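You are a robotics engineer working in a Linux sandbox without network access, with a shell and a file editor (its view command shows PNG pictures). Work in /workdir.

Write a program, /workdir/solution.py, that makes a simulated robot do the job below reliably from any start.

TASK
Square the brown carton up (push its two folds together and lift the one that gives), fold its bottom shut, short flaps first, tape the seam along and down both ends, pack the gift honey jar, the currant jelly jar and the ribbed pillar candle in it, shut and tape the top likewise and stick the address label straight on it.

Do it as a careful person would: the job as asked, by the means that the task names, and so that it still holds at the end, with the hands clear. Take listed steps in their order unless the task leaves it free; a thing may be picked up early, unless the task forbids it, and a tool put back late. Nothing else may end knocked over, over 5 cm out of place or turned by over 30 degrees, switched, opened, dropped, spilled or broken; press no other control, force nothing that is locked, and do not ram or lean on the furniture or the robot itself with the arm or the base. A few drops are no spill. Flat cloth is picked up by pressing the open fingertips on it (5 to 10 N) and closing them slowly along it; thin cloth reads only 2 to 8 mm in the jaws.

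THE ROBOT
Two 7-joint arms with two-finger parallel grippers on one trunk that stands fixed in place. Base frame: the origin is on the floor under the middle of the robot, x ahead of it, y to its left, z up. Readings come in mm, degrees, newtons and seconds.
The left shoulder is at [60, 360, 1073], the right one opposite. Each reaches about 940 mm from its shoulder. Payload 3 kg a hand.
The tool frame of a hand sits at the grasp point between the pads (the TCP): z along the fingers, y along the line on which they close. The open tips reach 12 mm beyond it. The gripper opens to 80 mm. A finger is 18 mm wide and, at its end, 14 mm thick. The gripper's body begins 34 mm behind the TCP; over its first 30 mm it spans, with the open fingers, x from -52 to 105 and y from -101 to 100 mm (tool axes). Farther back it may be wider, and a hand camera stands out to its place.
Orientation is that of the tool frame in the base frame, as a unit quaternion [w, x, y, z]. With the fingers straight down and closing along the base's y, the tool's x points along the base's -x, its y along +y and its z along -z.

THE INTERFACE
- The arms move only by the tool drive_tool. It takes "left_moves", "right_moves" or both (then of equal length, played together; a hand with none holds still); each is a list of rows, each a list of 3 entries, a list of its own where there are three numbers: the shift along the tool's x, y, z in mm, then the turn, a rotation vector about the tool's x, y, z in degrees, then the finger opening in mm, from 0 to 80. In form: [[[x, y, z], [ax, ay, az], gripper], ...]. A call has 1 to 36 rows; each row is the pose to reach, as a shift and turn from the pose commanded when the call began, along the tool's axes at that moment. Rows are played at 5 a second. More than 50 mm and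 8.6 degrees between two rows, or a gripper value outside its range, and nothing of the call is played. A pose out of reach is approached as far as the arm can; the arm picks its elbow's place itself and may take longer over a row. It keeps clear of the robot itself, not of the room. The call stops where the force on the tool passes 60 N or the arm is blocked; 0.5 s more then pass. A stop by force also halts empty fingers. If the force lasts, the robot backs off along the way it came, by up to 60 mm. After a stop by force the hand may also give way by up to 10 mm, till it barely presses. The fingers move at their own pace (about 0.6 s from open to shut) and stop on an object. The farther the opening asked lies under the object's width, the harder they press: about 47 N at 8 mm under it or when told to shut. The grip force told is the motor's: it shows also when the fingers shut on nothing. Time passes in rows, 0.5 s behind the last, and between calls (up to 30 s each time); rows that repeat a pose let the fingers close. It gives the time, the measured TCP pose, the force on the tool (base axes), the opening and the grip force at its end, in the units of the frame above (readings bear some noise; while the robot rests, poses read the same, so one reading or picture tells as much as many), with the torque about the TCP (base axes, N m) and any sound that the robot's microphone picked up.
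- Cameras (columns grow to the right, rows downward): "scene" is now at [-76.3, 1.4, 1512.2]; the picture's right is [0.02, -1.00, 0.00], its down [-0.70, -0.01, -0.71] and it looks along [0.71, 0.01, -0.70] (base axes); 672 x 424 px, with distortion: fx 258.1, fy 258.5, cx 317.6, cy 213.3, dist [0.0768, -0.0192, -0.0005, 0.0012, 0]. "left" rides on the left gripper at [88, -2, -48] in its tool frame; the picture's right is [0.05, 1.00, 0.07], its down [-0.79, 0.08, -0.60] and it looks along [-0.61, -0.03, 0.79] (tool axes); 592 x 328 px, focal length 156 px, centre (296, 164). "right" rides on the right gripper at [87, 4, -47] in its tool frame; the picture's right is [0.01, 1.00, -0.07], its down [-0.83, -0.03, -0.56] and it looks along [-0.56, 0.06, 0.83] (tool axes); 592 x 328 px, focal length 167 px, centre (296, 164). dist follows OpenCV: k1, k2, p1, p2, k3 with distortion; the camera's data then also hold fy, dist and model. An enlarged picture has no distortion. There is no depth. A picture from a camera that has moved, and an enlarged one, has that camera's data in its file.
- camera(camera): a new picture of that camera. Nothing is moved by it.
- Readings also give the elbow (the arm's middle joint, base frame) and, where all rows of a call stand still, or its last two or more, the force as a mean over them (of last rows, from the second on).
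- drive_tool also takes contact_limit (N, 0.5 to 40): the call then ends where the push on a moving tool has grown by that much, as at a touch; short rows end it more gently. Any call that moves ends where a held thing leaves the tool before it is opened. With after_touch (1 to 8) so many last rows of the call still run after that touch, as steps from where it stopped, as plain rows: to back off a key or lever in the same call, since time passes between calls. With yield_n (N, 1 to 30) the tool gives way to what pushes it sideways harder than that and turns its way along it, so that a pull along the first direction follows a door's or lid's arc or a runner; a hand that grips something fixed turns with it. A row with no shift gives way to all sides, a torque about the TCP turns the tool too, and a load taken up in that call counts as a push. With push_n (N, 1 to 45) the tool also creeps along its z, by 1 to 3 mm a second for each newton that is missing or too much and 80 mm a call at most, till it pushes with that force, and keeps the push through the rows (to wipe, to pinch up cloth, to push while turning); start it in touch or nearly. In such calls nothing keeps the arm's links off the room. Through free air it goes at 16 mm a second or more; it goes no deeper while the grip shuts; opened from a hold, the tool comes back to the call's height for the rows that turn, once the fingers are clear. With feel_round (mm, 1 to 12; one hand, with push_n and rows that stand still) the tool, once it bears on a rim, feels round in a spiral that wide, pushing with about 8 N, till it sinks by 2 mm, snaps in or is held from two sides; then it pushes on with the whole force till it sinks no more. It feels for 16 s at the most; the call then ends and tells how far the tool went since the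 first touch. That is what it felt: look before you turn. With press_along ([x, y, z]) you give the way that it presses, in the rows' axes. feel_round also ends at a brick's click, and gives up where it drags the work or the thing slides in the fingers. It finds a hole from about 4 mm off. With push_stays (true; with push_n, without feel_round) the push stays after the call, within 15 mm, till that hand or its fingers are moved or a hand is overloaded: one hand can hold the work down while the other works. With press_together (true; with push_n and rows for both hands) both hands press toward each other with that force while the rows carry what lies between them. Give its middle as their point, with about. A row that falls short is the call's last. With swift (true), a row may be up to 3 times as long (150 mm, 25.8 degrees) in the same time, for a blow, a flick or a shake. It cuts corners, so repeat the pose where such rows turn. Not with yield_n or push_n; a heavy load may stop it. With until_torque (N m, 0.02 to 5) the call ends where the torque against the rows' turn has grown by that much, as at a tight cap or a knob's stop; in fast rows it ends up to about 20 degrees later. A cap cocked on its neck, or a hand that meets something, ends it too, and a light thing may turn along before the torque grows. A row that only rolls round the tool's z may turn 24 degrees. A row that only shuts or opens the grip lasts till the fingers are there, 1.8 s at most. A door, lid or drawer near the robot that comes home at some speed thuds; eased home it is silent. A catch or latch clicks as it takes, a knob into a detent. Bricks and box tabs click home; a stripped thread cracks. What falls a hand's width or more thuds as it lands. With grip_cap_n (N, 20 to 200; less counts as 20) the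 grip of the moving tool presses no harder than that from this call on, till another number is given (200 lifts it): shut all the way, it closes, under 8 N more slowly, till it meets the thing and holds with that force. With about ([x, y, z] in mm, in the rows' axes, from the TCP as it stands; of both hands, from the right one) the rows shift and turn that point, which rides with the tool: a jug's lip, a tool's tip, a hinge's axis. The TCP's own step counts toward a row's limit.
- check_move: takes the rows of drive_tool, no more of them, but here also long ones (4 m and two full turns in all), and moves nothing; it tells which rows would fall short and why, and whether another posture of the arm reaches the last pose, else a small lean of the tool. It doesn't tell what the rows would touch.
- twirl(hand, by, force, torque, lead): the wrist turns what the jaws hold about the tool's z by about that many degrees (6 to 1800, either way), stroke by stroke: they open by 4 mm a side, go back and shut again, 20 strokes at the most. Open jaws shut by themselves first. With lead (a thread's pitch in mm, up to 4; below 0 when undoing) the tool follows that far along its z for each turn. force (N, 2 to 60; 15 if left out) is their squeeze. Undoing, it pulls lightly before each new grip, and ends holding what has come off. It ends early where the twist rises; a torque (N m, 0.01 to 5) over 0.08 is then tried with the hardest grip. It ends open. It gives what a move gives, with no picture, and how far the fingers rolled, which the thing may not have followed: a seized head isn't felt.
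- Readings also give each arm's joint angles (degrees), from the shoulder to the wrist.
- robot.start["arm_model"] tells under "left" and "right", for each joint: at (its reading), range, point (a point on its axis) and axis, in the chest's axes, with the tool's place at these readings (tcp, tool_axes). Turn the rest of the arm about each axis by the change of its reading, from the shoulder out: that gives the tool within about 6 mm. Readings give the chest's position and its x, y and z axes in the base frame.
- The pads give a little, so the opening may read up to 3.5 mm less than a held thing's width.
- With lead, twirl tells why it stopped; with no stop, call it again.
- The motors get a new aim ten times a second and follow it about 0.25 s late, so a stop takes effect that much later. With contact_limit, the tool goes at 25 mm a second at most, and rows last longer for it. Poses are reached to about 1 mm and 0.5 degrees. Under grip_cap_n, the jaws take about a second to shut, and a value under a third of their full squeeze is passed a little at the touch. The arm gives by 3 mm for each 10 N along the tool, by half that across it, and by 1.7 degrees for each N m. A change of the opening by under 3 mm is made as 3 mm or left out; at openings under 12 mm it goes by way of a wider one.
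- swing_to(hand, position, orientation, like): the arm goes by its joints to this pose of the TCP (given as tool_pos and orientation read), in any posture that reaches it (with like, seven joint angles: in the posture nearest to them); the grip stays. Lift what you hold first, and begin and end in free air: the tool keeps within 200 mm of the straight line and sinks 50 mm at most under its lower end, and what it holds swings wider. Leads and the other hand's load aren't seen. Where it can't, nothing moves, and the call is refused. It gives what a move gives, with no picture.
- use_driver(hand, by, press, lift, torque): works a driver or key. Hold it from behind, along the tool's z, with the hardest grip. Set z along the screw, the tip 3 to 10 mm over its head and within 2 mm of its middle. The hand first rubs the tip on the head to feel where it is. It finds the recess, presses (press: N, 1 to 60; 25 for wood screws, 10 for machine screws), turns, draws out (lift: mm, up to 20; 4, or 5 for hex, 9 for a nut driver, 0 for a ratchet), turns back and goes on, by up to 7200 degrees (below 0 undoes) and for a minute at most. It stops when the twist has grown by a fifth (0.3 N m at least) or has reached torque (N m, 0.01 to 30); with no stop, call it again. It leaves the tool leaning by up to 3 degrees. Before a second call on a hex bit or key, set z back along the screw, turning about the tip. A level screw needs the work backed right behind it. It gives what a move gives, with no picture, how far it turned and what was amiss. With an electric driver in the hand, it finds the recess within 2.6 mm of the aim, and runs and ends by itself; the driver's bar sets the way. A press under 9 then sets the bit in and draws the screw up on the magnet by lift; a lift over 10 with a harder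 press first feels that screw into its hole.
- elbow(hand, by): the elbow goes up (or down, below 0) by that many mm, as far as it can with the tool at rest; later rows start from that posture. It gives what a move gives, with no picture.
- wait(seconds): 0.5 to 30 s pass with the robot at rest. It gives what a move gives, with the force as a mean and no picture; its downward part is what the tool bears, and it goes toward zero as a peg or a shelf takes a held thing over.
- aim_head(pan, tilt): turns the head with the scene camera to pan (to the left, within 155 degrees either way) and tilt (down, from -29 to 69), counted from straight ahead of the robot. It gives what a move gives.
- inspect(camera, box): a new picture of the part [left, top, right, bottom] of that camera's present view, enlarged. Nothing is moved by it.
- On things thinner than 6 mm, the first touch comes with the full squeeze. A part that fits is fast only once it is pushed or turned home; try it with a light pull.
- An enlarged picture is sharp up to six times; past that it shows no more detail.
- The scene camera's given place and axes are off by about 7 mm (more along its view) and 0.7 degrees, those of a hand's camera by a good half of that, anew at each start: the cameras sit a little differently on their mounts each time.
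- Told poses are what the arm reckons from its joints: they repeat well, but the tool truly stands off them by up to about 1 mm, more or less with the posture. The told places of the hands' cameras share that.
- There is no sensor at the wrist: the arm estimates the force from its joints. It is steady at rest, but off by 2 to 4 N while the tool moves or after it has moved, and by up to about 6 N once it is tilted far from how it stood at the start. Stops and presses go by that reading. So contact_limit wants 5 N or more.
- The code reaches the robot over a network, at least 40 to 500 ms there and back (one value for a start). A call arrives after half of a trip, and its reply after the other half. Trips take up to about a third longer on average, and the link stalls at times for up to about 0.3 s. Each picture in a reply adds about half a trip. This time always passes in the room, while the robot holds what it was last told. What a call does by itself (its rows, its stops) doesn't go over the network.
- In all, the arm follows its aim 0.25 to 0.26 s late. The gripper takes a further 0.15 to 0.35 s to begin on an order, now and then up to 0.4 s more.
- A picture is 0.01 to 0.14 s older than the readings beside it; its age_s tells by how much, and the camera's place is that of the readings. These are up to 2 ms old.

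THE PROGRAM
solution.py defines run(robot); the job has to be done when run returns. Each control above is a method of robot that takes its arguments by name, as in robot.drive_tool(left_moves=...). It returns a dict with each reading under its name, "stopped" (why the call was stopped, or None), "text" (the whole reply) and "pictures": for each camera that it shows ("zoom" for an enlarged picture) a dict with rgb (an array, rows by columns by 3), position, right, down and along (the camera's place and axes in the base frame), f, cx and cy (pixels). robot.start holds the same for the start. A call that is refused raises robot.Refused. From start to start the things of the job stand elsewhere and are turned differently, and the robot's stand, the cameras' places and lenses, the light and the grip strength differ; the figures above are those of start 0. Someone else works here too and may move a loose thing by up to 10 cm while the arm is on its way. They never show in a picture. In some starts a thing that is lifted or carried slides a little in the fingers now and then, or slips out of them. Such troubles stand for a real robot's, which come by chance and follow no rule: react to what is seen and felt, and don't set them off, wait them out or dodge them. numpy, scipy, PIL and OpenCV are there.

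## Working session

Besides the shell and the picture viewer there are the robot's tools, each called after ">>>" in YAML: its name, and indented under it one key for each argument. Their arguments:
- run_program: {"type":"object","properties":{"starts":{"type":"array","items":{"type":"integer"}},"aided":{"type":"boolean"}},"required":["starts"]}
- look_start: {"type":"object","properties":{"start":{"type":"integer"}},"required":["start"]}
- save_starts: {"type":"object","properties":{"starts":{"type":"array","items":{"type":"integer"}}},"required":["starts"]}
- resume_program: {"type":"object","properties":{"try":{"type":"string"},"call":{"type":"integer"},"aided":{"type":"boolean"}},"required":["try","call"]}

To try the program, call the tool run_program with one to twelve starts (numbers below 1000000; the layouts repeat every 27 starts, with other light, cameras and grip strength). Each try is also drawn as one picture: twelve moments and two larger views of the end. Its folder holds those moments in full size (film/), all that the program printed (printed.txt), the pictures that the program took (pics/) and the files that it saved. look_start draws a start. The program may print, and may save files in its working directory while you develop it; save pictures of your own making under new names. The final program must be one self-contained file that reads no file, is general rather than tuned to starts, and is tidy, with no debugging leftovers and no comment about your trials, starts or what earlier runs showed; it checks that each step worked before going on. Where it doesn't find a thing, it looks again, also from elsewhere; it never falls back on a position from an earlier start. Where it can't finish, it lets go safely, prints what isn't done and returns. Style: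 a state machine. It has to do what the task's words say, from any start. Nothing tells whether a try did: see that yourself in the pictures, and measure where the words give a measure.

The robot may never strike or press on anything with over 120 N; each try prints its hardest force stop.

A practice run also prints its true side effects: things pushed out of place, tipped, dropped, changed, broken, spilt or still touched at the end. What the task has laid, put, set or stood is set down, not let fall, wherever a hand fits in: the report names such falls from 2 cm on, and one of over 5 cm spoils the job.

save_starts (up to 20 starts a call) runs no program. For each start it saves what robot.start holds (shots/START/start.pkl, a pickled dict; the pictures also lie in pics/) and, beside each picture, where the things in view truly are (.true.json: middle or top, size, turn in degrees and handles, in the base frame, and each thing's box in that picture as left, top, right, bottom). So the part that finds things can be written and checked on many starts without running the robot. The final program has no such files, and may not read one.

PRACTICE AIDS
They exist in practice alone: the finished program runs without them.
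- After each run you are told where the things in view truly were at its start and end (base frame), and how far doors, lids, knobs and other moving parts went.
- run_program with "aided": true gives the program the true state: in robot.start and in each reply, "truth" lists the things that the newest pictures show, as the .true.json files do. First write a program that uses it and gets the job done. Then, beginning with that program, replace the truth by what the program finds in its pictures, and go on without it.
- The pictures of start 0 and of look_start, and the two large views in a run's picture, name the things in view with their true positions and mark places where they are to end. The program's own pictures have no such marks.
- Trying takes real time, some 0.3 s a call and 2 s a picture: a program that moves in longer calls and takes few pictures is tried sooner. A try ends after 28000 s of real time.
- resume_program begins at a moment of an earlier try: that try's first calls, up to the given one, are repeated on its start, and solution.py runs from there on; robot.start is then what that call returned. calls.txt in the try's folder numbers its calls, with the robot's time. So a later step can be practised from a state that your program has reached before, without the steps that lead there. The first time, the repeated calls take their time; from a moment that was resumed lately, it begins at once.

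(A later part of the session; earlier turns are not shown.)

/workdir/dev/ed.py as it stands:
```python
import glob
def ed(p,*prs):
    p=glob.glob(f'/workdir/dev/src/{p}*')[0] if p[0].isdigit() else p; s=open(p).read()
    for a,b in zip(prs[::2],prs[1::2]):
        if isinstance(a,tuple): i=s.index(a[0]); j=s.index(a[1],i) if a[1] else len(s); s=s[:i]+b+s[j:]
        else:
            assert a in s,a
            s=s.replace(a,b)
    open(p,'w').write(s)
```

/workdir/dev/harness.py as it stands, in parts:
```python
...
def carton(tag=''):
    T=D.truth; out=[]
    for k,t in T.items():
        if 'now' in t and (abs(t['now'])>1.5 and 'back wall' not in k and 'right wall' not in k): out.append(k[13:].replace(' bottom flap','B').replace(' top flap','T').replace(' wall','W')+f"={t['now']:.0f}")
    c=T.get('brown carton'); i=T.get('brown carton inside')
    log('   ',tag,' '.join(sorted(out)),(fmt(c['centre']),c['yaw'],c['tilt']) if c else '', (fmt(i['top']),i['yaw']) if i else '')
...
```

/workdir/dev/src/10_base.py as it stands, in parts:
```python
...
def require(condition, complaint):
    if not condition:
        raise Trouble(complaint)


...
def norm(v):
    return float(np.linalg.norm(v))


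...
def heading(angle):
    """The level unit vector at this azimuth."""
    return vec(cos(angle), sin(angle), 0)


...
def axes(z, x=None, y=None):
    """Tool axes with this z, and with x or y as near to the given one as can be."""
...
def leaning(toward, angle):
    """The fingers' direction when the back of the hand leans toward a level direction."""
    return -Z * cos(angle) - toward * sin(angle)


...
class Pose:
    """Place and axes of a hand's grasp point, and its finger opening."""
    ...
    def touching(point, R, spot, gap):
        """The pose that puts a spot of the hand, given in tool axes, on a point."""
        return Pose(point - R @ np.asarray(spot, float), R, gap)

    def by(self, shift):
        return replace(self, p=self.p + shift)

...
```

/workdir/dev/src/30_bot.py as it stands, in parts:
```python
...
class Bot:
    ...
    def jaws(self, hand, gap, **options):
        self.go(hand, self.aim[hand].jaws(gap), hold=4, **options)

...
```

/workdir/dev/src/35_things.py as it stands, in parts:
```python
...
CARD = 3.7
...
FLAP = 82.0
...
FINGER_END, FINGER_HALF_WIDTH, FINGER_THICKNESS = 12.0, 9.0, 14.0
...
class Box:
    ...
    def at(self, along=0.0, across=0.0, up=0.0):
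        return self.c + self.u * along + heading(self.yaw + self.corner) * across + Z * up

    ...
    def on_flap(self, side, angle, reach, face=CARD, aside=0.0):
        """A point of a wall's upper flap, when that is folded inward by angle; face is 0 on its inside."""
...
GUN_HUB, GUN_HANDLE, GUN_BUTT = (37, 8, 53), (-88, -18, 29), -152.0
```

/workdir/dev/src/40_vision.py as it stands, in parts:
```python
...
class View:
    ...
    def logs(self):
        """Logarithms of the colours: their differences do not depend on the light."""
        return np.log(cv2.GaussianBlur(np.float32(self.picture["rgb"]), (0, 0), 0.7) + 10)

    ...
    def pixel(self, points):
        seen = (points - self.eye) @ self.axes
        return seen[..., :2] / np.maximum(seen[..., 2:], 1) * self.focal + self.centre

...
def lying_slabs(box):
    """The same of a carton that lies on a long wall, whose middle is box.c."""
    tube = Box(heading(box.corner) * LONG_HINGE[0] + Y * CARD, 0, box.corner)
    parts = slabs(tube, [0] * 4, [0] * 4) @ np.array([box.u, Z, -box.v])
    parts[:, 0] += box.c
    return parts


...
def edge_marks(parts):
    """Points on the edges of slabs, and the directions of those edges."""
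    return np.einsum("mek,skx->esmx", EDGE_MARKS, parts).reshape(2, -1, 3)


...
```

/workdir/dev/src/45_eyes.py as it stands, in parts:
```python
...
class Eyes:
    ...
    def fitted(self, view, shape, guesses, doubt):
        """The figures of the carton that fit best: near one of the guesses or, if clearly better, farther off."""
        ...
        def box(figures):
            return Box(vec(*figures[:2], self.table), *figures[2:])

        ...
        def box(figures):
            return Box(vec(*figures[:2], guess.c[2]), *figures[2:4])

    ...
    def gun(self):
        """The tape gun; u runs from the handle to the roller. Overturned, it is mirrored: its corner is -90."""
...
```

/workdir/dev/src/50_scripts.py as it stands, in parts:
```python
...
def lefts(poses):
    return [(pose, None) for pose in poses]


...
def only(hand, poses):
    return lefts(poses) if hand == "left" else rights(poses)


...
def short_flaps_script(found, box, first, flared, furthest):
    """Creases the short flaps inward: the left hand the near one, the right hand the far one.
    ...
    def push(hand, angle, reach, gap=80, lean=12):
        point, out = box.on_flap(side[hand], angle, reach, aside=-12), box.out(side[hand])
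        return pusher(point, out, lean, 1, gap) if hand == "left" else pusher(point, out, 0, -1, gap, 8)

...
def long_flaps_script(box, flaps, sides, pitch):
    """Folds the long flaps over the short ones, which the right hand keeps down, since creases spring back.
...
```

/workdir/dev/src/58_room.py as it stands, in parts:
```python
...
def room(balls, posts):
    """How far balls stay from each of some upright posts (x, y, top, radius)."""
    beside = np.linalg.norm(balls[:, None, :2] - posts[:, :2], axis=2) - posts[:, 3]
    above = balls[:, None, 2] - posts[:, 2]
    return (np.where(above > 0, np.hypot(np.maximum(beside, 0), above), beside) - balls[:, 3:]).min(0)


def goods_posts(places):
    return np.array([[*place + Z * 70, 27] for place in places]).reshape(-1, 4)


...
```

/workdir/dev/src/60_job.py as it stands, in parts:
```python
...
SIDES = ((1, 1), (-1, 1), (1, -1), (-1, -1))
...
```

```bash
cd /workdir/dev && cat src/55_tape.py; cat src/58_room.py
```

```text
# ---------------------------------------------------------------- the tape gun
# Its axes: x from the handle to the roller, y toward the roll, z up as it lies.

ROLLER = vec(139, -54, 0)
ROLLER_RADIUS = 12.0
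GUN_GRASP = vec(-42, -18, 0)
GUN_TO_TOOL = np.diag([-1.0, 1.0, -1.0])
GUN_BALLS = np.array([[*GUN_TO_TOOL @ (vec(x, y, 0) - GUN_GRASP), radius]
                      for x, y, radius in ((-135, -18, 22), (-95, -18, 22), (37, 8, 58), (105, -35, 35))])
GUN_HALF_THICKNESS = 28.0
GOOD_LEAN = 32.0
TAPE_DOWN = 43.0
AT_WALL = HALF_LENGTH + ROLLER_RADIUS
UP_WALL, OVER_LID, DOWN_WALL = 0.0, 6.0, 88.0


def gun_pose(roller, travel, pitch, wind=0.0, slid=0.0):
    """The right hand that holds the gun's roller at a point, its handle pitched ahead from upright.

    The wrist is rolled on by wind; slid is how far the handle has come out of the jaws.
    """
    x = -Z * cos(pitch) - travel * sin(pitch)
    y = -travel * cos(pitch) + Z * sin(pitch)
    gun = np.column_stack([x, y, np.cross(x, y)])
    return Pose(roller + gun @ (GUN_GRASP - ROLLER - X * slid), gun @ GUN_TO_TOOL @ turn(Z, wind), 0)


def brace_pose(box, kind):
    """The left hand pressing on the far long flap, clear of the gun's way."""
    point = box.at(-20, 56, LID)
    if kind == 0:
        return Pose.touching(point, axes(leaning(box.v, 28), x=box.v), (FINGER_HALF_WIDTH, 0, FINGER_END), 50)
    return pusher(point, box.v, 30, kind, 40)


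def tape_script(box, grasp, fork, kind):
    """The gun is taken at grasp, run from the far end wall over the lid to the near one, and laid back.

    In a weak grip it sags as it is lifted; pressing its side against the carton's trues it up again.
    """
    def gun(along, up, pitch=OVER_LID, across=0.0, wind=0.0):
        return gun_pose(box.at(along, across, LID + up), -box.u, pitch, wind)

    brace, lifted, beside = brace_pose(box, kind), grasp.up(150), -HALF_WIDTH - GUN_HALF_THICKNESS
    aside, drawn_in = gun(50, 60, across=-230), Pose(vec(600, -560, lifted.p[2] + 50), GUN_TO_TOOL, 0)
    return {"approach": [(fork, lifted.jaws(64)), (None, grasp.up(45).jaws(64))],
            "reach": rights([grasp.jaws(64)]),
            "lift": rights([grasp.up(40), lifted]),
            "bring": rights([drawn_in, aside, gun(40, -58, across=-220)]),
            "true up": rights([gun(40, -58, across=beside + 2)]),
            "rise": rights([gun(40, -58, across=beside - 10), gun(50, 40, across=beside - 10)]),
            "start": rights([gun(AT_WALL + 20, -TAPE_DOWN, UP_WALL, wind=30), gun(AT_WALL, 30, UP_WALL), gun(70, 12)]),
            "change": lefts([fork.up(45), fork.up(60).by(box.v * 90), brace.up(45), brace]),
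            "finish": rights([gun(0, 12), *(gun(-AT_WALL - 10, 14, pitch) for pitch in (OVER_LID, 33, 60, DOWN_WALL)),
                              gun(-AT_WALL, -TAPE_DOWN, DOWN_WALL), gun(-AT_WALL - 25, -TAPE_DOWN, 30)]),
            "back": rights([gun(-AT_WALL - 25, 60, 30), gun(-60, 70, 20, -130), aside, drawn_in, lifted]),
            "lay": rights([grasp.by(Z * 15 + grasp.R[:, 0] * 7)])}


def return_script(gun, home, lean, roll, side, way):
    """The right hand lifts a stray gun lightly by its butt, so that it dangles, and lays it down at home.

    The hand leans back from the roller by lean and sideways by roll; side picks where its camera is, and way
    how it turns. Half a turn more, made between two good leans, brings an overturned gun onto its proper side.
    """
    def hand(gun, along, up, yaw, tilt):
        return Pose.touching(gun.at(along, GUN_HANDLE[1], GUN_HANDLE[2] + up), tilt @ axes(-Z, x=heading(yaw)), 3 * Z, 0)

    flips = gun.corner != home.corner and lean >= GOOD_LEAN
    home = home if flips else replace(home, corner=gun.corner)
    yaw, spin = gun.yaw + 180 * side, (home.yaw - gun.yaw + 180 * flips) % 360 - 360 * way
    grasp = hand(gun, GUN_BUTT + 22, 0, yaw, turn(gun.u, roll) @ turn(gun.v, -lean))
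    before = grasp.by(-grasp.R[:, 2] * 45).jaws(66)
    midway = Pose(vec(600, -560, gun.c[2] + 480), axes(-Z, x=heading(yaw + spin / 2)), 0)
    laying = [hand(home, along, up, yaw + spin, turn(home.v, -GOOD_LEAN)) for along, up in
              [(30, 320), *((30 - 286 * cos(a), 286 * sin(a)) for a in (90, 80, 70, 60, 45)), (GUN_BUTT, 60),
               (GUN_BUTT + 7, -1)]]
    return {"approach": rights([before.up(120), before]),
            "reach": rights([grasp.jaws(66)]),
            "lift": rights([grasp.up(20), grasp.up(290)]),
            "carry": rights([grasp.up(450).toward(midway, 0.3), midway, laying[0]]),
            "lay": rights(laying[1:]),
            "leave": rights([laying[-1].by(Z * 80 - home.u * 40).jaws(40)])}


def peek_script(box, lean):
    """The right hand holds its camera beyond the far end wall."""
    peek = Pose(box.at(125, 0, LID + 32), axes(leaning(box.u, lean), x=box.u), 80)
    return {"peek": rights([peek.by(Z * 60 - box.u * 40), peek])}


class TapeRun:
    """One pass of the gun's roller up the far end wall, along the seam and down the near end wall.

    Places are those of the roller's axle: along u from the carton's middle, and up from its lid.
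    """
    FAR_PUSH, LID_PUSH, NEAR_PUSH, HOLD = 6.5, 11.0, 8.5, 27.0

    def __init__(self, bot, box):
        self.bot, self.box = bot, box
        self.slid = self.wind = self.along = 0.0
        self.sink = 2.0
        self.tare = np.zeros(3)

    def go(self, *places, across=0.0, step=10):
        """Takes the roller through places (along, up, pitch)."""
        poses = [gun_pose(self.box.at(along, across, LID + up), -self.box.u, pitch, self.wind, self.slid)
                 for along, up, pitch in places]
        self.bot.go("right", *poses, step=step, angle=5, hold=2)

    def missing(self, push, outward):
        return push - (self.bot.force("right") - self.tare) @ outward

    def feel(self, by, what):
        """Moves the roller till it touches, and renews the left hand's push, which a stop ends. Tells how far it went."""
        start, holding = self.bot.pose("right").p, self.bot.aim["left"]
        require(self.bot.touch("right", by), f"the gun's roller does not find {what}")
        self.bot.go("left", holding, step=3, hold=2)
        self.bot.bear("left", self.HOLD)
        return norm(self.bot.pose("right").p - start)

    def land(self, along, across=0.0):
        """Feels for the lid, which tells how far the gun has slid out of the jaws."""
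        self.along = along
        self.go((along, 40, OVER_LID), across=across, step=20)
        self.tare, depth = self.bot.force("right"), 0
        for _ in range(4):
            farther = self.feel(-Z * (60 - depth), "the lid")
            depth += farther
            if farther < 1.5 or self.missing(2.5, Z) < 0:
                break
        self.slid += 40 - ROLLER_RADIUS - depth

    def climb(self):
        """The wrist's roll presses the roller on the far wall. That prises weak jaws apart, so it goes by torque."""
        bot = self.bot
        self.go((self.along, 40, OVER_LID), across=-60)
        self.go((AT_WALL + 15, 40, UP_WALL), (AT_WALL + 15, -TAPE_DOWN, UP_WALL), step=25)
        self.go((AT_WALL + 8, -TAPE_DOWN, UP_WALL))
        tare, width = bot.torque("right"), bot.gap("right")
        wanted = self.FAR_PUSH * (ROLLER[0] - GUN_GRASP[0]) / 1000
        self.wind = 2.2 * wanted
        for up in np.linspace(-TAPE_DOWN, 0, 3, endpoint=False):
            while True:
                self.go((AT_WALL, up, UP_WALL), step=6)
                missing = wanted - (tare - bot.torque("right")) @ self.box.v
                prised = bot.gap("right") > width + 1
                if missing < 0.2 or self.wind > 26:
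                    break
                require(prised or self.wind < 12, "the gun's roller does not find the far wall")
                self.wind += 7 if prised else max(1, 2 * missing)
        self.go((AT_WALL, 0, UP_WALL), step=6)
        self.wind = 0.0
        self.go((AT_WALL, 0, UP_WALL), (AT_WALL + 8, 0, UP_WALL), (AT_WALL + 5, 30, UP_WALL))

    def roll_to(self, end):
        for self.along in (self.along, *np.linspace(self.along, end, math.ceil((self.along - end) / 35) + 1)):
            self.go((self.along, ROLLER_RADIUS - self.sink, OVER_LID))
            self.sink += np.clip(0.18 * self.missing(self.LID_PUSH, Z), -3, 3)

    def descend(self):
        """The gun points at the near wall, so that the push runs along its handle."""
        self.go((-HALF_LENGTH + 2, ROLLER_RADIUS - self.sink, OVER_LID), (-AT_WALL - 4, 18, OVER_LID))
        self.go(*((-AT_WALL - 10, 14, pitch) for pitch in np.linspace(OVER_LID, DOWN_WALL, 7)[1:]),
                (-AT_WALL - 16, -16, DOWN_WALL), (-AT_WALL - 11, -16, DOWN_WALL))
        self.tare = self.bot.force("right")
        self.along = self.feel(self.box.u * 30, "the near wall") - AT_WALL - 11 + 2
        for up in (-16, *np.linspace(-16, -TAPE_DOWN, 4)):
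            self.go((self.along, up, DOWN_WALL), step=6)
            self.along += np.clip(0.25 * self.missing(self.NEAR_PUSH, -self.box.u), -2, 3)

    def cut(self):
        """Tips the handle up till the blade is heard to part the tape."""
        for pitch in (76, 64, 54, *range(46, 19, -5)):
            self.go((self.along, -TAPE_DOWN, pitch))
            if "snap" in self.bot.now["text"]:
                break
            self.along += np.clip(0.8 * self.missing(5, -self.box.u), -3, 4)
        self.go((-AT_WALL - 25, -TAPE_DOWN, pitch))


# ---------------------------------------------------------------- room on the table

SHOULDERS = {"left": vec(60, 360), "right": vec(60, -360)}
HANDIEST, WORK_YAW, LYING_YAW = vec(660, -150), -26.0, -63.0
NUDGES = list(product((LEFT, FAR), (0, 30, -30, 60, -60), (30, 60, 90, 120)))


def stretch(hand, point):
    return norm(point[:2] - SHOULDERS[hand])


def hand_balls(script):
    """Balls that cover the hands all through a script."""
    balls = []
    for pose in filter(None, (pose for part in script.values() for pair in part for pose in pair)):
        hand = np.vstack([HAND_BALLS, [[0, side * (pose.gap / 2 + 7), 2, 10] for side in (-1, 1)]])
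        balls.append(np.c_[pose.p + hand[:, :3] @ pose.R.T, hand[:, 3]])
    return np.vstack(balls)


def card_balls(*shapes):
    return np.pad(edge_marks(np.vstack(shapes))[0][::5], ((0, 0), (0, 1)))


def room(balls, posts):
    """How far balls stay from each of some upright posts (x, y, top, radius)."""
    beside = np.linalg.norm(balls[:, None, :2] - posts[:, :2], axis=2) - posts[:, 3]
    above = balls[:, None, 2] - posts[:, 2]
    return (np.where(above > 0, np.hypot(np.maximum(beside, 0), above), beside) - balls[:, 3:]).min(0)


def goods_posts(places):
    return np.array([[*place + Z * 70, 27] for place in places]).reshape(-1, 4)


@dataclass
class Opening:
    """How the flat carton is to be opened: the nudge due first, where it is to lie, and the room that all this takes."""
    nudge: dict | None
    lying: Box
    balls: np.ndarray


class Layout:
    """Finds room for the work between the table's edge, the label's feeder and the tape gun."""

    def __init__(self, edge, label, gun):
        self.edge = edge
        feeder = [[*label.at(along, across), 22] for along in (-14, 26, 66) for across in (-40, 0, 40)]
        feeder += [[*label.at(-38, across), 20] for across in (-20, 20)]
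        parts = ((37, 8, 56), (105, -35, 25), (139, -54, 14), (-40, -18, 18), (-90, -18, 16), (-140, -18, 16))
        self.fixtures = np.array(feeder + [[*gun.at(along, across, 54), radius] for along, across, radius in parts])
        self.spot, self.work_balls = self._work_spot()

    def inside(self, point):
        return (point - self.edge.c) @ self.edge.u

    def _work_spot(self):
        """Where the carton is to stand, and balls for all that comes low over the table there."""
        high, low = (Box(vec(*HANDIEST, self.edge.c[2] + up), WORK_YAW) for up in (ON_FLAPS, ON_BOTTOM))
        shut = card_balls(slabs(low, SHUT, SHUT))
        work = np.vstack([shut, card_balls(slabs(low, (-42, 0, -100, -120), SHUT)), [*low.at(170, 0, 20), 35],
                          hand_balls(flip_script(high, low, (16, 0), 0)), hand_balls(spread_script(low, low, True)),
                          hand_balls(long_flaps_script(low, (0, 0, -55, -70), (1, 1), 0))])

        def cost(shift):
            moved = vec(*shift, 0, 0)
            c = low.c + moved[:3]
            faults = (4 - room(work + moved, self.fixtures).min(), 22 - room(shut + moved, self.fixtures).min(),
                      stretch("left", c) - 822, stretch("right", c) - 665, (122 - self.inside(c)) / 2)
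            return norm(moved * (1.5, 1, 0, 0)) + 5 * np.maximum(faults, 0).sum()

        shift = vec(*min(product(range(-30, 51, 10), range(-110, 41, 10)), key=cost), 0, 0)
        return low.at(up=-ON_BOTTOM) + shift[:3], work + shift

    def _lying_places(self, flat):
        """Places where the carton may come to lie as it is opened, each with its cost."""
        if stretch("left", flat.at(-110)) < 785 and stretch("right", flat.at(282)) < 810:
            for shift in product((0, 35, -35, 70, -70), (0, 40, -40, 80, -80)):
                c = flat.c + vec(*shift, 0)
                if c[0] > 590 and c[1] > -300 and stretch("right", c) < 675 and self.inside(c) > 90:
                    yield norm(shift) / 70 + ((flat.yaw - LYING_YAW) / 35) ** 2, Box(c, LYING_YAW)

    def openings(self, flat):
        """The ways to open the flat carton that keep clear of the fixtures, the easiest first."""
        ways, front = [], [(0, [], flat)]
        for _ in range(3):
            ways += [(cost + more, nudges, end, lying) for cost, nudges, end in front for more, lying in self._lying_places(end)]
            front = [(cost + 1 + nudge[2] / 200 + abs(nudge[1]) / 200, nudges + [(start, *nudge)], end)
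                     for cost, nudges, start in front if len(nudges) < 2 for nudge in NUDGES
                     if self.inside((end := nudged(start, *nudge)).at(80)) > 85 and self._can_nudge(start, *nudge[:2])]
        least = np.minimum(room(card_balls(lying_slabs(flat)), self.fixtures) - 6, 8)
        for _, nudges, end, lying in sorted(ways, key=lambda way: way[0]):
            shapes = [start for start, *_ in nudges[1:]] + [end, lying, replace(lying, corner=141)]
            cards = card_balls(*map(lying_slabs, shapes))
            if (room(cards, self.fixtures) > least).all():
                scripts = [nudge_script(*nudge) for nudge in nudges] + [square_script(end, lying)]
                hands = np.vstack([hand_balls(script) for script in scripts])
                if room(hands, self.fixtures).min() > 6:
                    yield Opening(scripts[0] if nudges else None, lying, np.vstack([cards, hands]))

    def _can_nudge(self, flat, wall, offset):
        point = flat_edge(flat, wall, offset)
        return stretch("right", point) < 890 and room(np.array([[*point, 20]]), self.fixtures).min() > 0
```

```bash
cd /workdir/dev && sed -n 205,292p src/40_vision.py; sed -n 143,232p src/50_scripts.py; sed -n 1,30p src/10_base.py
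```

```text
EDGE_MARKS = np.array([[(1, t, end, face), (0, 1, 0, 0)] for t in np.linspace(0.08, 0.92, 7) for end in (0, 1) for face in (0, 1)]
                      + [[(1, end, t, face), (0, 0, 1, 0)] for t in np.linspace(0.05, 0.95, 10) for end in (0, 1) for face in (0, 1)])
FREE_EDGES = EDGE_MARKS[:, 0, 1] > 0.3
RIGHT_FLAP = slice(10, 11)
NO_SLABS, NO_BALLS = np.zeros((0, 4, 3)), np.zeros((0, 4))


def edge_marks(parts):
    """Points on the edges of slabs, and the directions of those edges."""
    return np.einsum("mek,skx->esmx", EDGE_MARKS, parts).reshape(2, -1, 3)


def hidden(points, eye, parts, balls):
    """Which points lie behind slabs or balls."""
    sight = eye - points
    sight /= np.linalg.norm(sight, axis=1, keepdims=True)
    to_slab = np.linalg.inv(parts[:, 1:])
    start, way = (points - parts[:, :1]) @ to_slab, sight @ to_slab + 1e-12
    low, high = -start / way, (1 - start) / way
    inside = np.maximum(low, high).min(2) - np.maximum(np.minimum(low, high).max(2), 0)
    aside = np.linalg.norm(np.cross(balls[:, None, :3] - points, sight), axis=2)
    before = (eye - balls[:, :3]) @ sight.T > balls[:, 3:]
    return (inside > 0.3).any(0) | (before & (aside < balls[:, 3:])).any(0)


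def fit_slabs(view, shape, guess, doubt, balls):
    """The figures near guess for which the edges of shape(figures) lie on edges of the picture, and how well they do."""
    random, span = np.random.default_rng(0), np.arange(-70, 70.1, 0.5)
    figures, spread = vec(*guess), np.diag(doubt) ** 2
    for blur in (5, 2.5, 1.2, 0.6):
        points, along = edge_marks(shape(figures))
        shown = ~hidden(points, view.eye, shape(figures), balls) & view.shows(points)
        if shown.sum() < 60:
            return figures, 0.0
        pixels = view.pixel(points[shown])
        along = view.pixel(points[shown] + 0.01 * along[shown]) - pixels
        along /= np.linalg.norm(along, axis=1, keepdims=True)
        normal = along[:, ::-1] * (1, -1)
        lines = pixels[:, None] + span[:, None] * normal[:, None]
        colours = np.mean([view.at_pixels(lines + along[:, None] * off) for off in (-3, 0, 3)], 0)
        edge = contrast(np.roll(colours, 2, 1), np.roll(colours, -2, 1), 0.15)
        edge[:, :3] = edge[:, -3:] = 0
        edge = np.sqrt(edge) * (edge == ndimage.maximum_filter1d(edge, 3, 1))
        fading = -0.5 * (np.arange(-6 * blur // 1, 6 * blur + 1) / (2 * blur)) ** 2
        near_edge = np.exp(ndimage.grey_dilation(np.log(edge + 1e-3), structure=fading[None]))
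        slopes = np.array([((view.pixel(edge_marks(shape(figures + 0.1 * step))[0][shown]) - pixels) * normal).sum(1) / 0.1
                           for step in np.eye(len(figures))])
        start = figures
        for _ in range(4):
            tries = random.multivariate_normal(figures, spread, 1500)
            columns = np.clip(np.rint(2 * (tries - start) @ slopes).astype(int) + len(span) // 2, 0, len(span) - 1)
            score = near_edge[np.arange(len(pixels)), columns].mean(1)
            best = tries[np.argsort(0.001 * (((tries - guess) / doubt) ** 2).sum(1) - score)[:60]]
            figures, spread = best[:20].mean(0), 1.3 * np.cov(best.T) + np.diag(doubt) ** 2 * (0.01 * blur) ** 2
    return figures, float(score.max())


def support(view, marks, parts, balls, shifts):
    """How well edge marks lie on edges of the picture, after each of some shifts; those behind parts do not count."""
    points, along = marks[:, ~hidden(marks[0], view.eye, parts, balls)]
    x, y = (view.pixel(points + 0.01 * along) - view.pixel(points)).T
    ways = np.rint(np.degrees(np.arctan2(y, x)) / 15).astype(int) % 12
    pixels = np.clip(view.pixel(points + shifts[:, None]), 0, view.size - 1).astype(int)
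    return view.edges[ways, pixels[..., 1], pixels[..., 0]].sum(1) / max(len(marks[0]) / 5, len(points))


def lying_outline(box, good, eye):
    """Edge marks of a good that lies along u with its middle at c, as an eye sees it."""
    sight = eye - box.c
    front = unit(sight - box.u * (sight @ box.u))
    side, half = np.cross(box.u, front), good.top / 2
    marks = [(box.at(along) + side * radius, box.u)
             for along in np.linspace(-0.8, 0.8, 9) * half for radius in (-good.body, good.body)]
    marks += [(box.at(end) + (side * cos(angle) + front * sin(angle) * -np.sign(end * sight @ box.u)) * good.radius,
               side * sin(angle) + front * cos(angle) * np.sign(end * sight @ box.u))
              for end in (-half, half) for angle in range(30, 151, 15)]
    return np.array(marks).transpose(1, 0, 2)


def search_slabs(view, shape, guess, balls):
    """Rough figures for fit_slabs, with the first three (place and yaw) sought far from guess."""
    def tried(yaw):
        parts = shape((*guess[:2], yaw, *guess[3:]))
        score = support(view, edge_marks(parts), parts, balls, shifts)
        return score.max(), (*(guess[:2] + shifts[score.argmax(), :2]), yaw, *guess[3:])

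    shifts = grid(np.zeros(3), 126, 7).reshape(-1, 3)
    return max(map(tried, guess[2] + np.arange(-80, 81, 4)))[1]

def short_flaps_script(found, box, first, flared, furthest):
    """Creases the short flaps inward: the left hand the near one, the right hand the far one.

    While the hand named first does so, the other one pinches its own flap and pulls the carton square by it, into box.
    Then the first holds the carton down by the edge of its wall.
    """
    second = "right" if first == "left" else "left"
    side = {"left": NEAR, "right": FAR}

    def pinch(box):
        right = -heading(box.yaw + box.corner)
        return Pose(box.on_flap(side[second], 0, 70, CARD / 2, -12), axes(leaning(right, 32 * side[second][0]), x=right), 0)

    def push(hand, angle, reach, gap=80, lean=12):
        point, out = box.on_flap(side[hand], angle, reach, aside=-12), box.out(side[hand])
        return pusher(point, out, lean, 1, gap) if hand == "left" else pusher(point, out, 0, -1, gap, 8)

    def behind(hand):
        return push(hand, 0, 62, 0, 0).by(box.out(side[hand]) * (50 if flared and hand == "left" else 18))

    def tip(hand):
        return only(hand, [push(hand, 0, 62, 0, 0), push(hand, 15, 60, 20, 4), push(hand, 30, 58, 50), push(hand, 42, 55)])

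    def crease(hand):
        return only(hand, [push(hand, angle, reach) for angle, reach in ((60, 52), (75, 48), (90, 48), (furthest, 48))])

    def off(hand):
        return [push(hand, 80, 48), push(hand, 60, 48), push(hand, 40, 50)]

    def pair(of_first, of_second):
        return (of_first, of_second) if first == "left" else (of_second, of_first)

    anchor, yaw, fixed = push(first, 90, 10, lean=4), box.yaw + 90 - found.corner, side[first][0] * SHORT_HINGE[0]
    skew = Box(box.at(fixed) - heading(yaw) * fixed, yaw, found.corner)
    return {"approach": [pair(behind(first).by(Z * 70 + box.out(side[first]) * 15), pinch(found).up(55).jaws(44))],
            "straddle": only(second, [pinch(found).jaws(44)]),
            "draw": only(second, [pinch(found).up(4), pinch(skew).up(4), pinch(skew)]),
            "behind first": only(first, [behind(first)]),
            "tip first": tip(first),
            "square": only(second, [pinch(box).up(-2)]),
            "crease first": crease(first),
            "anchor": only(first, off(first) + [anchor.up(30), anchor.up(-3)]),
            "behind second": only(second, [pinch(box).up(40).jaws(16), behind(second).up(45), behind(second)]),
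            "crease second": tip(second) + crease(second),
            "leave": only(second, off(second)) + [pair(anchor.up(120), off(second)[-1].up(80))]}


def fork_pose(box, angle, gap, lift=0.0):
    """The left hand with one finger on the left long flap; at 90 degrees the other holds the right one."""
    point = box.on_flap(LEFT, angle, 62, aside=-85) - box.v * gap / 2
    return Pose.touching(point, axes(leaning(-box.u, 8), x=-box.u), (0, 0, FINGER_END), gap).up(lift + 1.2)


def long_flaps_script(box, flaps, sides, pitch):
    """Folds the long flaps over the short ones, which the right hand keeps down, since creases spring back.

    One hand or the other holds the carton all the time; the left ends holding both long flaps.
    """
    def scooping(wall, side, aside, pitch, spread):
        """The flap lies between the jaws of a leaning hand, whose outer finger lifts it and folds it over."""
        out = box.out(wall)
        R = turn(out, pitch) @ axes(leaning(out, 33), y=out * side)

        def pose(angle, reach, gap, corner=0.0):
            spot = (-FINGER_HALF_WIDTH * np.sign(round(R[2, 0], 3)), side * (gap / 2 + corner), FINGER_END)
            return Pose.touching(box.on_flap(wall, angle, reach, aside=aside), R, spot, gap)

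        lifting = [pose(angle, FLAP, 80).by(R[:, 2] * 28) for angle in np.linspace(spread - 5, -33, 4) if spread < -28]
        poses = lifting + [pose(-15, 56, 70), pose(0, 58, 60), pose(20, 58, 44), pose(40, 55, 40), pose(57, 54, 40),
                           pose(72, 40, 30, FINGER_THICKNESS), pose(90, 40, 0, FINGER_THICKNESS)]
        first = poses[0].by(out * (32 if lifting else 6))
        return [first.up(70), first], poses + [poses[-1].up(-5)]

    fork = partial(fork_pose, box)
    behind_left, left = scooping(LEFT, sides[0], -55, -pitch, flaps[2])
    behind_right, right = scooping(RIGHT, sides[1], 60, 0, flaps[3])
    keeper = Pose(box.at(0, -77.5, LONG_HINGE[1] + FINGER_END), axes(-Z, x=-box.v), 80)
    return {
        "approach": [(behind_left[0], keeper.up(110)), (behind_left[1], keeper.up(60))],
        "keep": rights([keeper.up(-2)]),
        "fold left": lefts(left),
        "behind right": rights([keeper.by(Z * 45 - box.v * 45)] + behind_right),
        "fold right": rights(right),
        "release": lefts([left[-1].by(Z * 70 + box.v * 40), fork(12, 60, 50)]),
        "fork": lefts([fork(12, 60), fork(30, 60), fork(45, 50), fork(60, 36), fork(75, 36), fork(90, 36),
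                       fork(90, 36, -6)]),
        "leave": rights([right[-1].by(Z * 80 - box.v * 40), right[-1].by(Z * 150 - box.v * 130)])}


"""Sets a flat carton up, tapes its bottom, packs three goods, tapes its top and labels it.

The job is a state machine (class Job). Lengths are in mm, angles in degrees, forces in N,
places in the robot's base frame.
"""
import math
from collections import Counter
from contextlib import suppress
from dataclasses import dataclass, replace
from functools import cached_property, partial
from itertools import islice, permutations, product

import cv2
import numpy as np
from scipy import ndimage
from scipy.optimize import least_squares
from scipy.spatial.transform import Rotation

HANDS = ("left", "right")
X, Y, Z = np.eye(3)


class Trouble(Exception):
    """A step did not go as it should."""


def require(condition, complaint):
    if not condition:
        raise Trouble(complaint)
```

View /workdir/runs/090_start56/film.png

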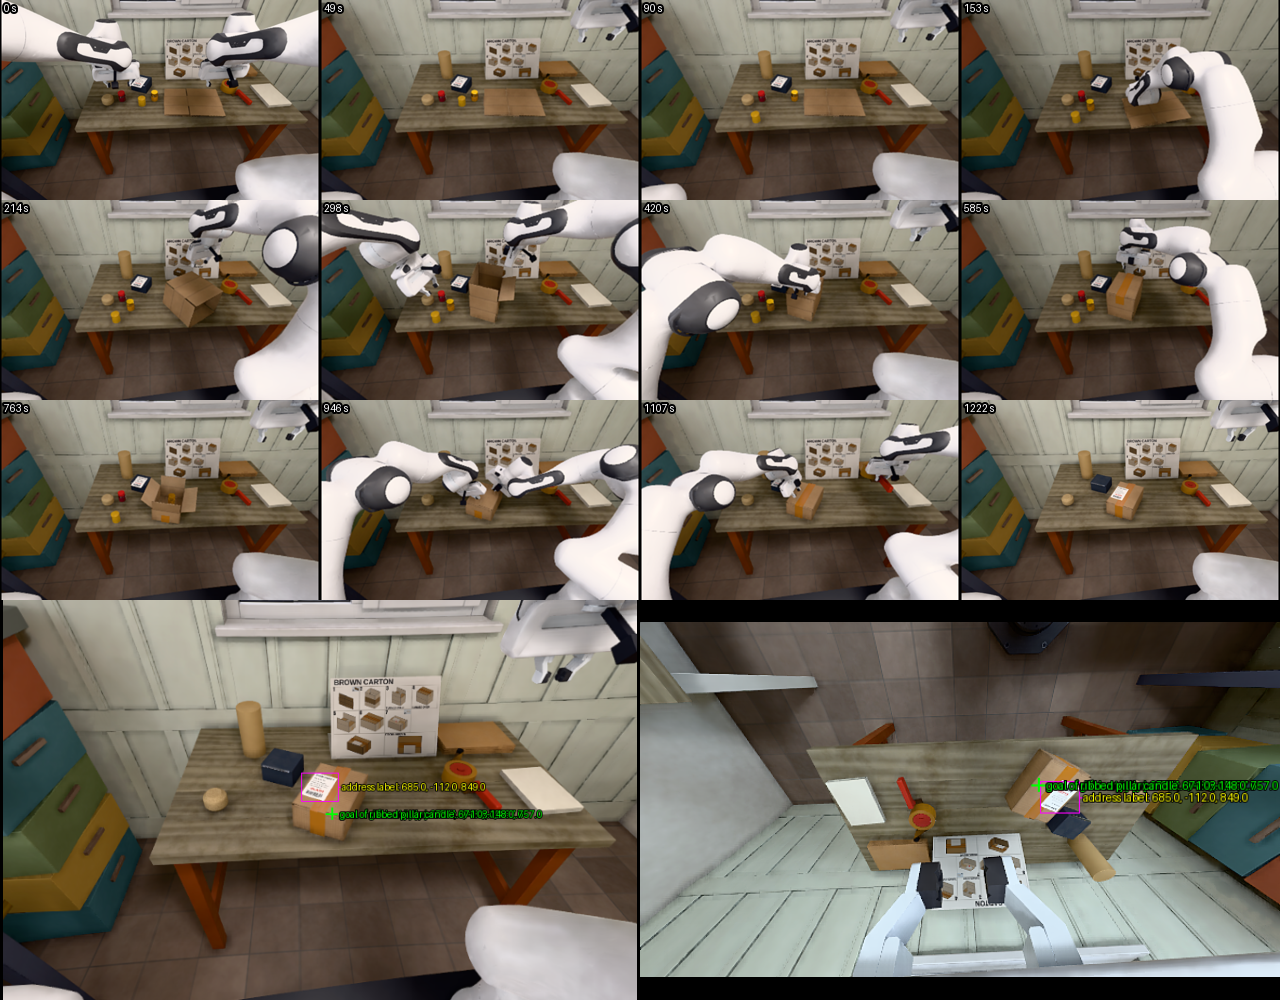

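```bash
cd /workdir/dev; ls ../runs/002*/pics | head -20 | tr '\n' ' '; cat > t17.py <<'EOF'
import cv2,glob,numpy as np
T=[]
for d in sorted(glob.glob('/workdir/runs/090_*')):
    im=cv2.imread(sorted(glob.glob(d+'/film/*'))[-1]); g=im.min(2)
    if not T:
        ref=cv2.imread(sorted(glob.glob('/workdir/runs/090_start56/film/*'))[-1]); s=ref.shape[1]/637; tp=ref[int(76*s):int(150*s),int(330*s):int(440*s)]
    r=cv2.matchTemplate(im,tp,cv2.TM_CCOEFF_NORMED); y,x=np.unravel_index(r.argmax(),r.shape)
    T.append(cv2.resize(im[y:y+int(90*s),x:x+int(115*s)],(300,234),interpolation=cv2.INTER_CUBIC))
cv2.imwrite('/tmp/m.png',np.vstack([np.hstack(T[i:i+4]) for i in (0,4,8)]))
EOF
python t17.py
```

```text
000_scene.png 
```

View /tmp/m.png

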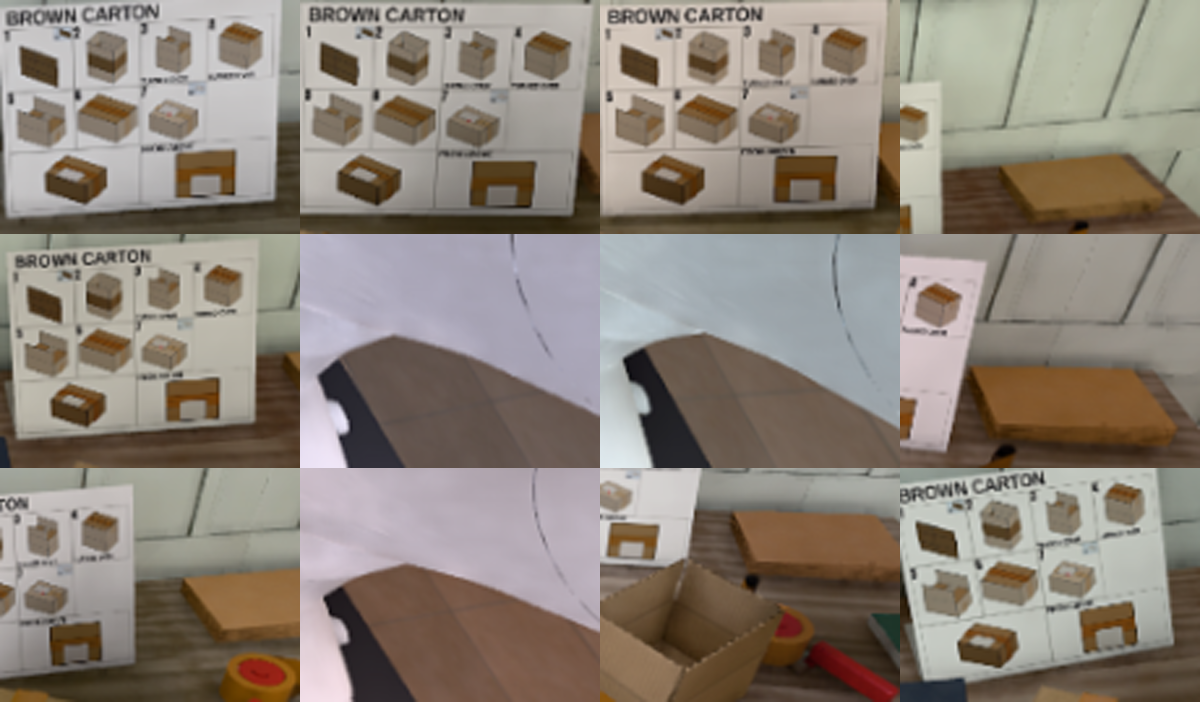

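```bash
cd /workdir/dev && cat > e1.py <<'EOF'
from ed import ed
ed('40', '''        where = [pixels[..., 1], pixels[..., 0]]
        return np.stack([ndimage.map_coordinates(self.logs[..., i], where, order=1, mode="nearest") for i in range(3)], -1)''',
'''        where, planes = [pixels[..., 1], pixels[..., 0]], np.moveaxis(self.logs, -1, 0)
        return np.stack([ndimage.map_coordinates(plane, where, order=1, mode="nearest") for plane in planes], -1)''',
'''shifts[:, None]).min(-1) for spots in zip(*pairs))''', '''shifts[:, None]).min(-1)
                        for spots in zip(*pairs))''',
'''        for angle, length, width, mirror in ((0, -2 * rim, half, 1), (up, FLAP - 1, half - 3, 1), (down, FLAP - 1, half - 3, -1)):''',
'''        panels = (0, -2 * rim, half, 1), (up, FLAP - 1, half - 3, 1), (down, FLAP - 1, half - 3, -1)
        for angle, length, width, mirror in panels:''',
('EDGE_MARKS = ', 'FREE_EDGES = '), '''CORNERS = list(product((0, 1), repeat=2))
EDGE_MARKS = np.array([[(1, t, end, face), (0, 1, 0, 0)] for t in np.linspace(0.08, 0.92, 7) for end, face in CORNERS] +
                      [[(1, end, t, face), (0, 0, 1, 0)] for t in np.linspace(0.05, 0.95, 10) for end, face in CORNERS])
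''',
'''"""The figures near guess for which the edges of shape(figures) lie on edges of the picture, and how well they do."""''',
'''"""The figures near guess for which the edges of shape(figures) lie on those of the picture, and how well."""''',
'''        slopes = np.array([((view.pixel(edge_marks(shape(figures + 0.1 * step))[0][shown]) - pixels) * normal).sum(1) / 0.1
                           for step in np.eye(len(figures))])
''', '''        varied = np.array([edge_marks(shape(figures + 0.1 * step))[0][shown] for step in np.eye(len(figures))])
        slopes = ((view.pixel(varied) - pixels) * normal).sum(2) / 0.1
''')
ed('45', '''            colour = view.colour(edge.at(up=height) + depths[:, None, None] * edge.u + np.arange(-450, 450, 10)[:, None] * edge.v)
''', '''            line = edge.at(up=height) + np.arange(-450, 450, 10)[:, None] * edge.v
            colour = view.colour(line + depths[:, None, None] * edge.u)
''', '''        return box(self.fitted(view, lambda figures: lying_slabs(box(figures)),
                               [(*guess.c[:2], guess.yaw, corner) for corner in (guess.corner, *other_corners)], doubt))''',
'''        guesses = [(*guess.c[:2], guess.yaw, corner) for corner in (guess.corner, *other_corners)]
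        return box(self.fitted(view, lambda figures: lying_slabs(box(figures)), guesses, doubt))''')
ed('50', '''        return Pose(box.on_flap(side[second], 0, 70, CARD / 2, -12), axes(leaning(right, 32 * side[second][0]), x=right), 0)''',
'''        R = axes(leaning(right, 32 * side[second][0]), x=right)
        return Pose(box.on_flap(side[second], 0, 70, CARD / 2, -12), R, 0)''',
'''        return only(hand, [push(hand, 0, 62, 0, 0), push(hand, 15, 60, 20, 4), push(hand, 30, 58, 50), push(hand, 42, 55)])''',
'''        return only(hand, [push(hand, *stage) for stage in ((0, 62, 0, 0), (15, 60, 20, 4), (30, 58, 50), (42, 55))])''',
'''        return Pose.touching(point, axes(leaning(-out, 15 if wall[0] else 28), x=out), (-FINGER_HALF_WIDTH, 0, FINGER_END), 80)''',
'''        R = axes(leaning(-out, 15 if wall[0] else 28), x=out)
        return Pose.touching(point, R, (-FINGER_HALF_WIDTH, 0, FINGER_END), 80)''')
ed('55', '''        return Pose.touching(gun.at(along, GUN_HANDLE[1], GUN_HANDLE[2] + up), tilt @ axes(-Z, x=heading(yaw)), 3 * Z, 0)''',
'''        point = gun.at(along, GUN_HANDLE[1], GUN_HANDLE[2] + up)
        return Pose.touching(point, tilt @ axes(-Z, x=heading(yaw)), 3 * Z, 0)''',
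'''"""Moves the roller till it touches, and renews the left hand's push, which a stop ends. Tells how far it went."""''',
'''"""Moves the roller till it touches and tells how far. The stop ends the left hand's push, so renews that."""''')
ed('57', '''lefts([laid.by(Z * 30 - place.u * 80 + place.v * 90).jaws(10), laid.by(''', '''lefts([laid.by(Z * 30 - place.u * 80 + place.v * 90).jaws(10),
                            laid.by(''')
ed('58', '''and the room that all this takes."""''', '''and the room this takes."""''',
'''for cost, nudges, end in front for more, lying''', '''for cost, nudges, end in front
                     for more, lying''')
ed('60', '''        self.in_way = [good for good, spare in zip(self.goods, room(self.needed, goods_posts(self.goods.values()))) if spare < 12]''',
'''        self.in_way = [good for good, place in self.goods.items() if room(self.needed, goods_posts([place]))[0] < 12]''',
'''        require(max(norm(now.at(along) - self.flat.at(along)) for along in (-110, 270)) < 6, "the carton has been moved")''',
'''        require(all(norm(now.at(fold) - self.flat.at(fold)) < 6 for fold in (-110, 270)), "the carton has been moved")''',
'''"""Brings the hands over the flat carton. Tells whether that still lies as it did."""''', '''"""Brings the hands down beside the flat carton, if that still lies as it did."""''',
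'''        scripts = [short_flaps_script(found, goal, first, self.bottom_shut, 106 if self.bottom_shut else 112) for goal in goals]''',
'''        furthest = 106 if self.bottom_shut else 112
        scripts = [short_flaps_script(found, goal, first, self.bottom_shut, furthest) for goal in goals]''',
'''[long_flaps_script(self.box, self.flaps, sides, pitch) for pitch in (0, 15) for sides in SIDES])''',
'''[long_flaps_script(self.box, self.flaps, sides, pitch)
                            for pitch in (0, 15) for sides in SIDES])''')
EOF
python e1.py; python lint.py 20; python b.py
```

```text
[('long', 2285, 122)]
ok
```

```bash
cd /workdir/dev && cat > e1.py <<'EOF'
from ed import ed
ed('60', '''lean, roll, side, way) for side in (0, 1) for way in (0, 1)]''', '''lean, roll, side, way)
                       for side in (0, 1) for way in (0, 1)]''')
EOF
python e1.py; python lint.py 20; python b.py
```

```text
[]
ok
```

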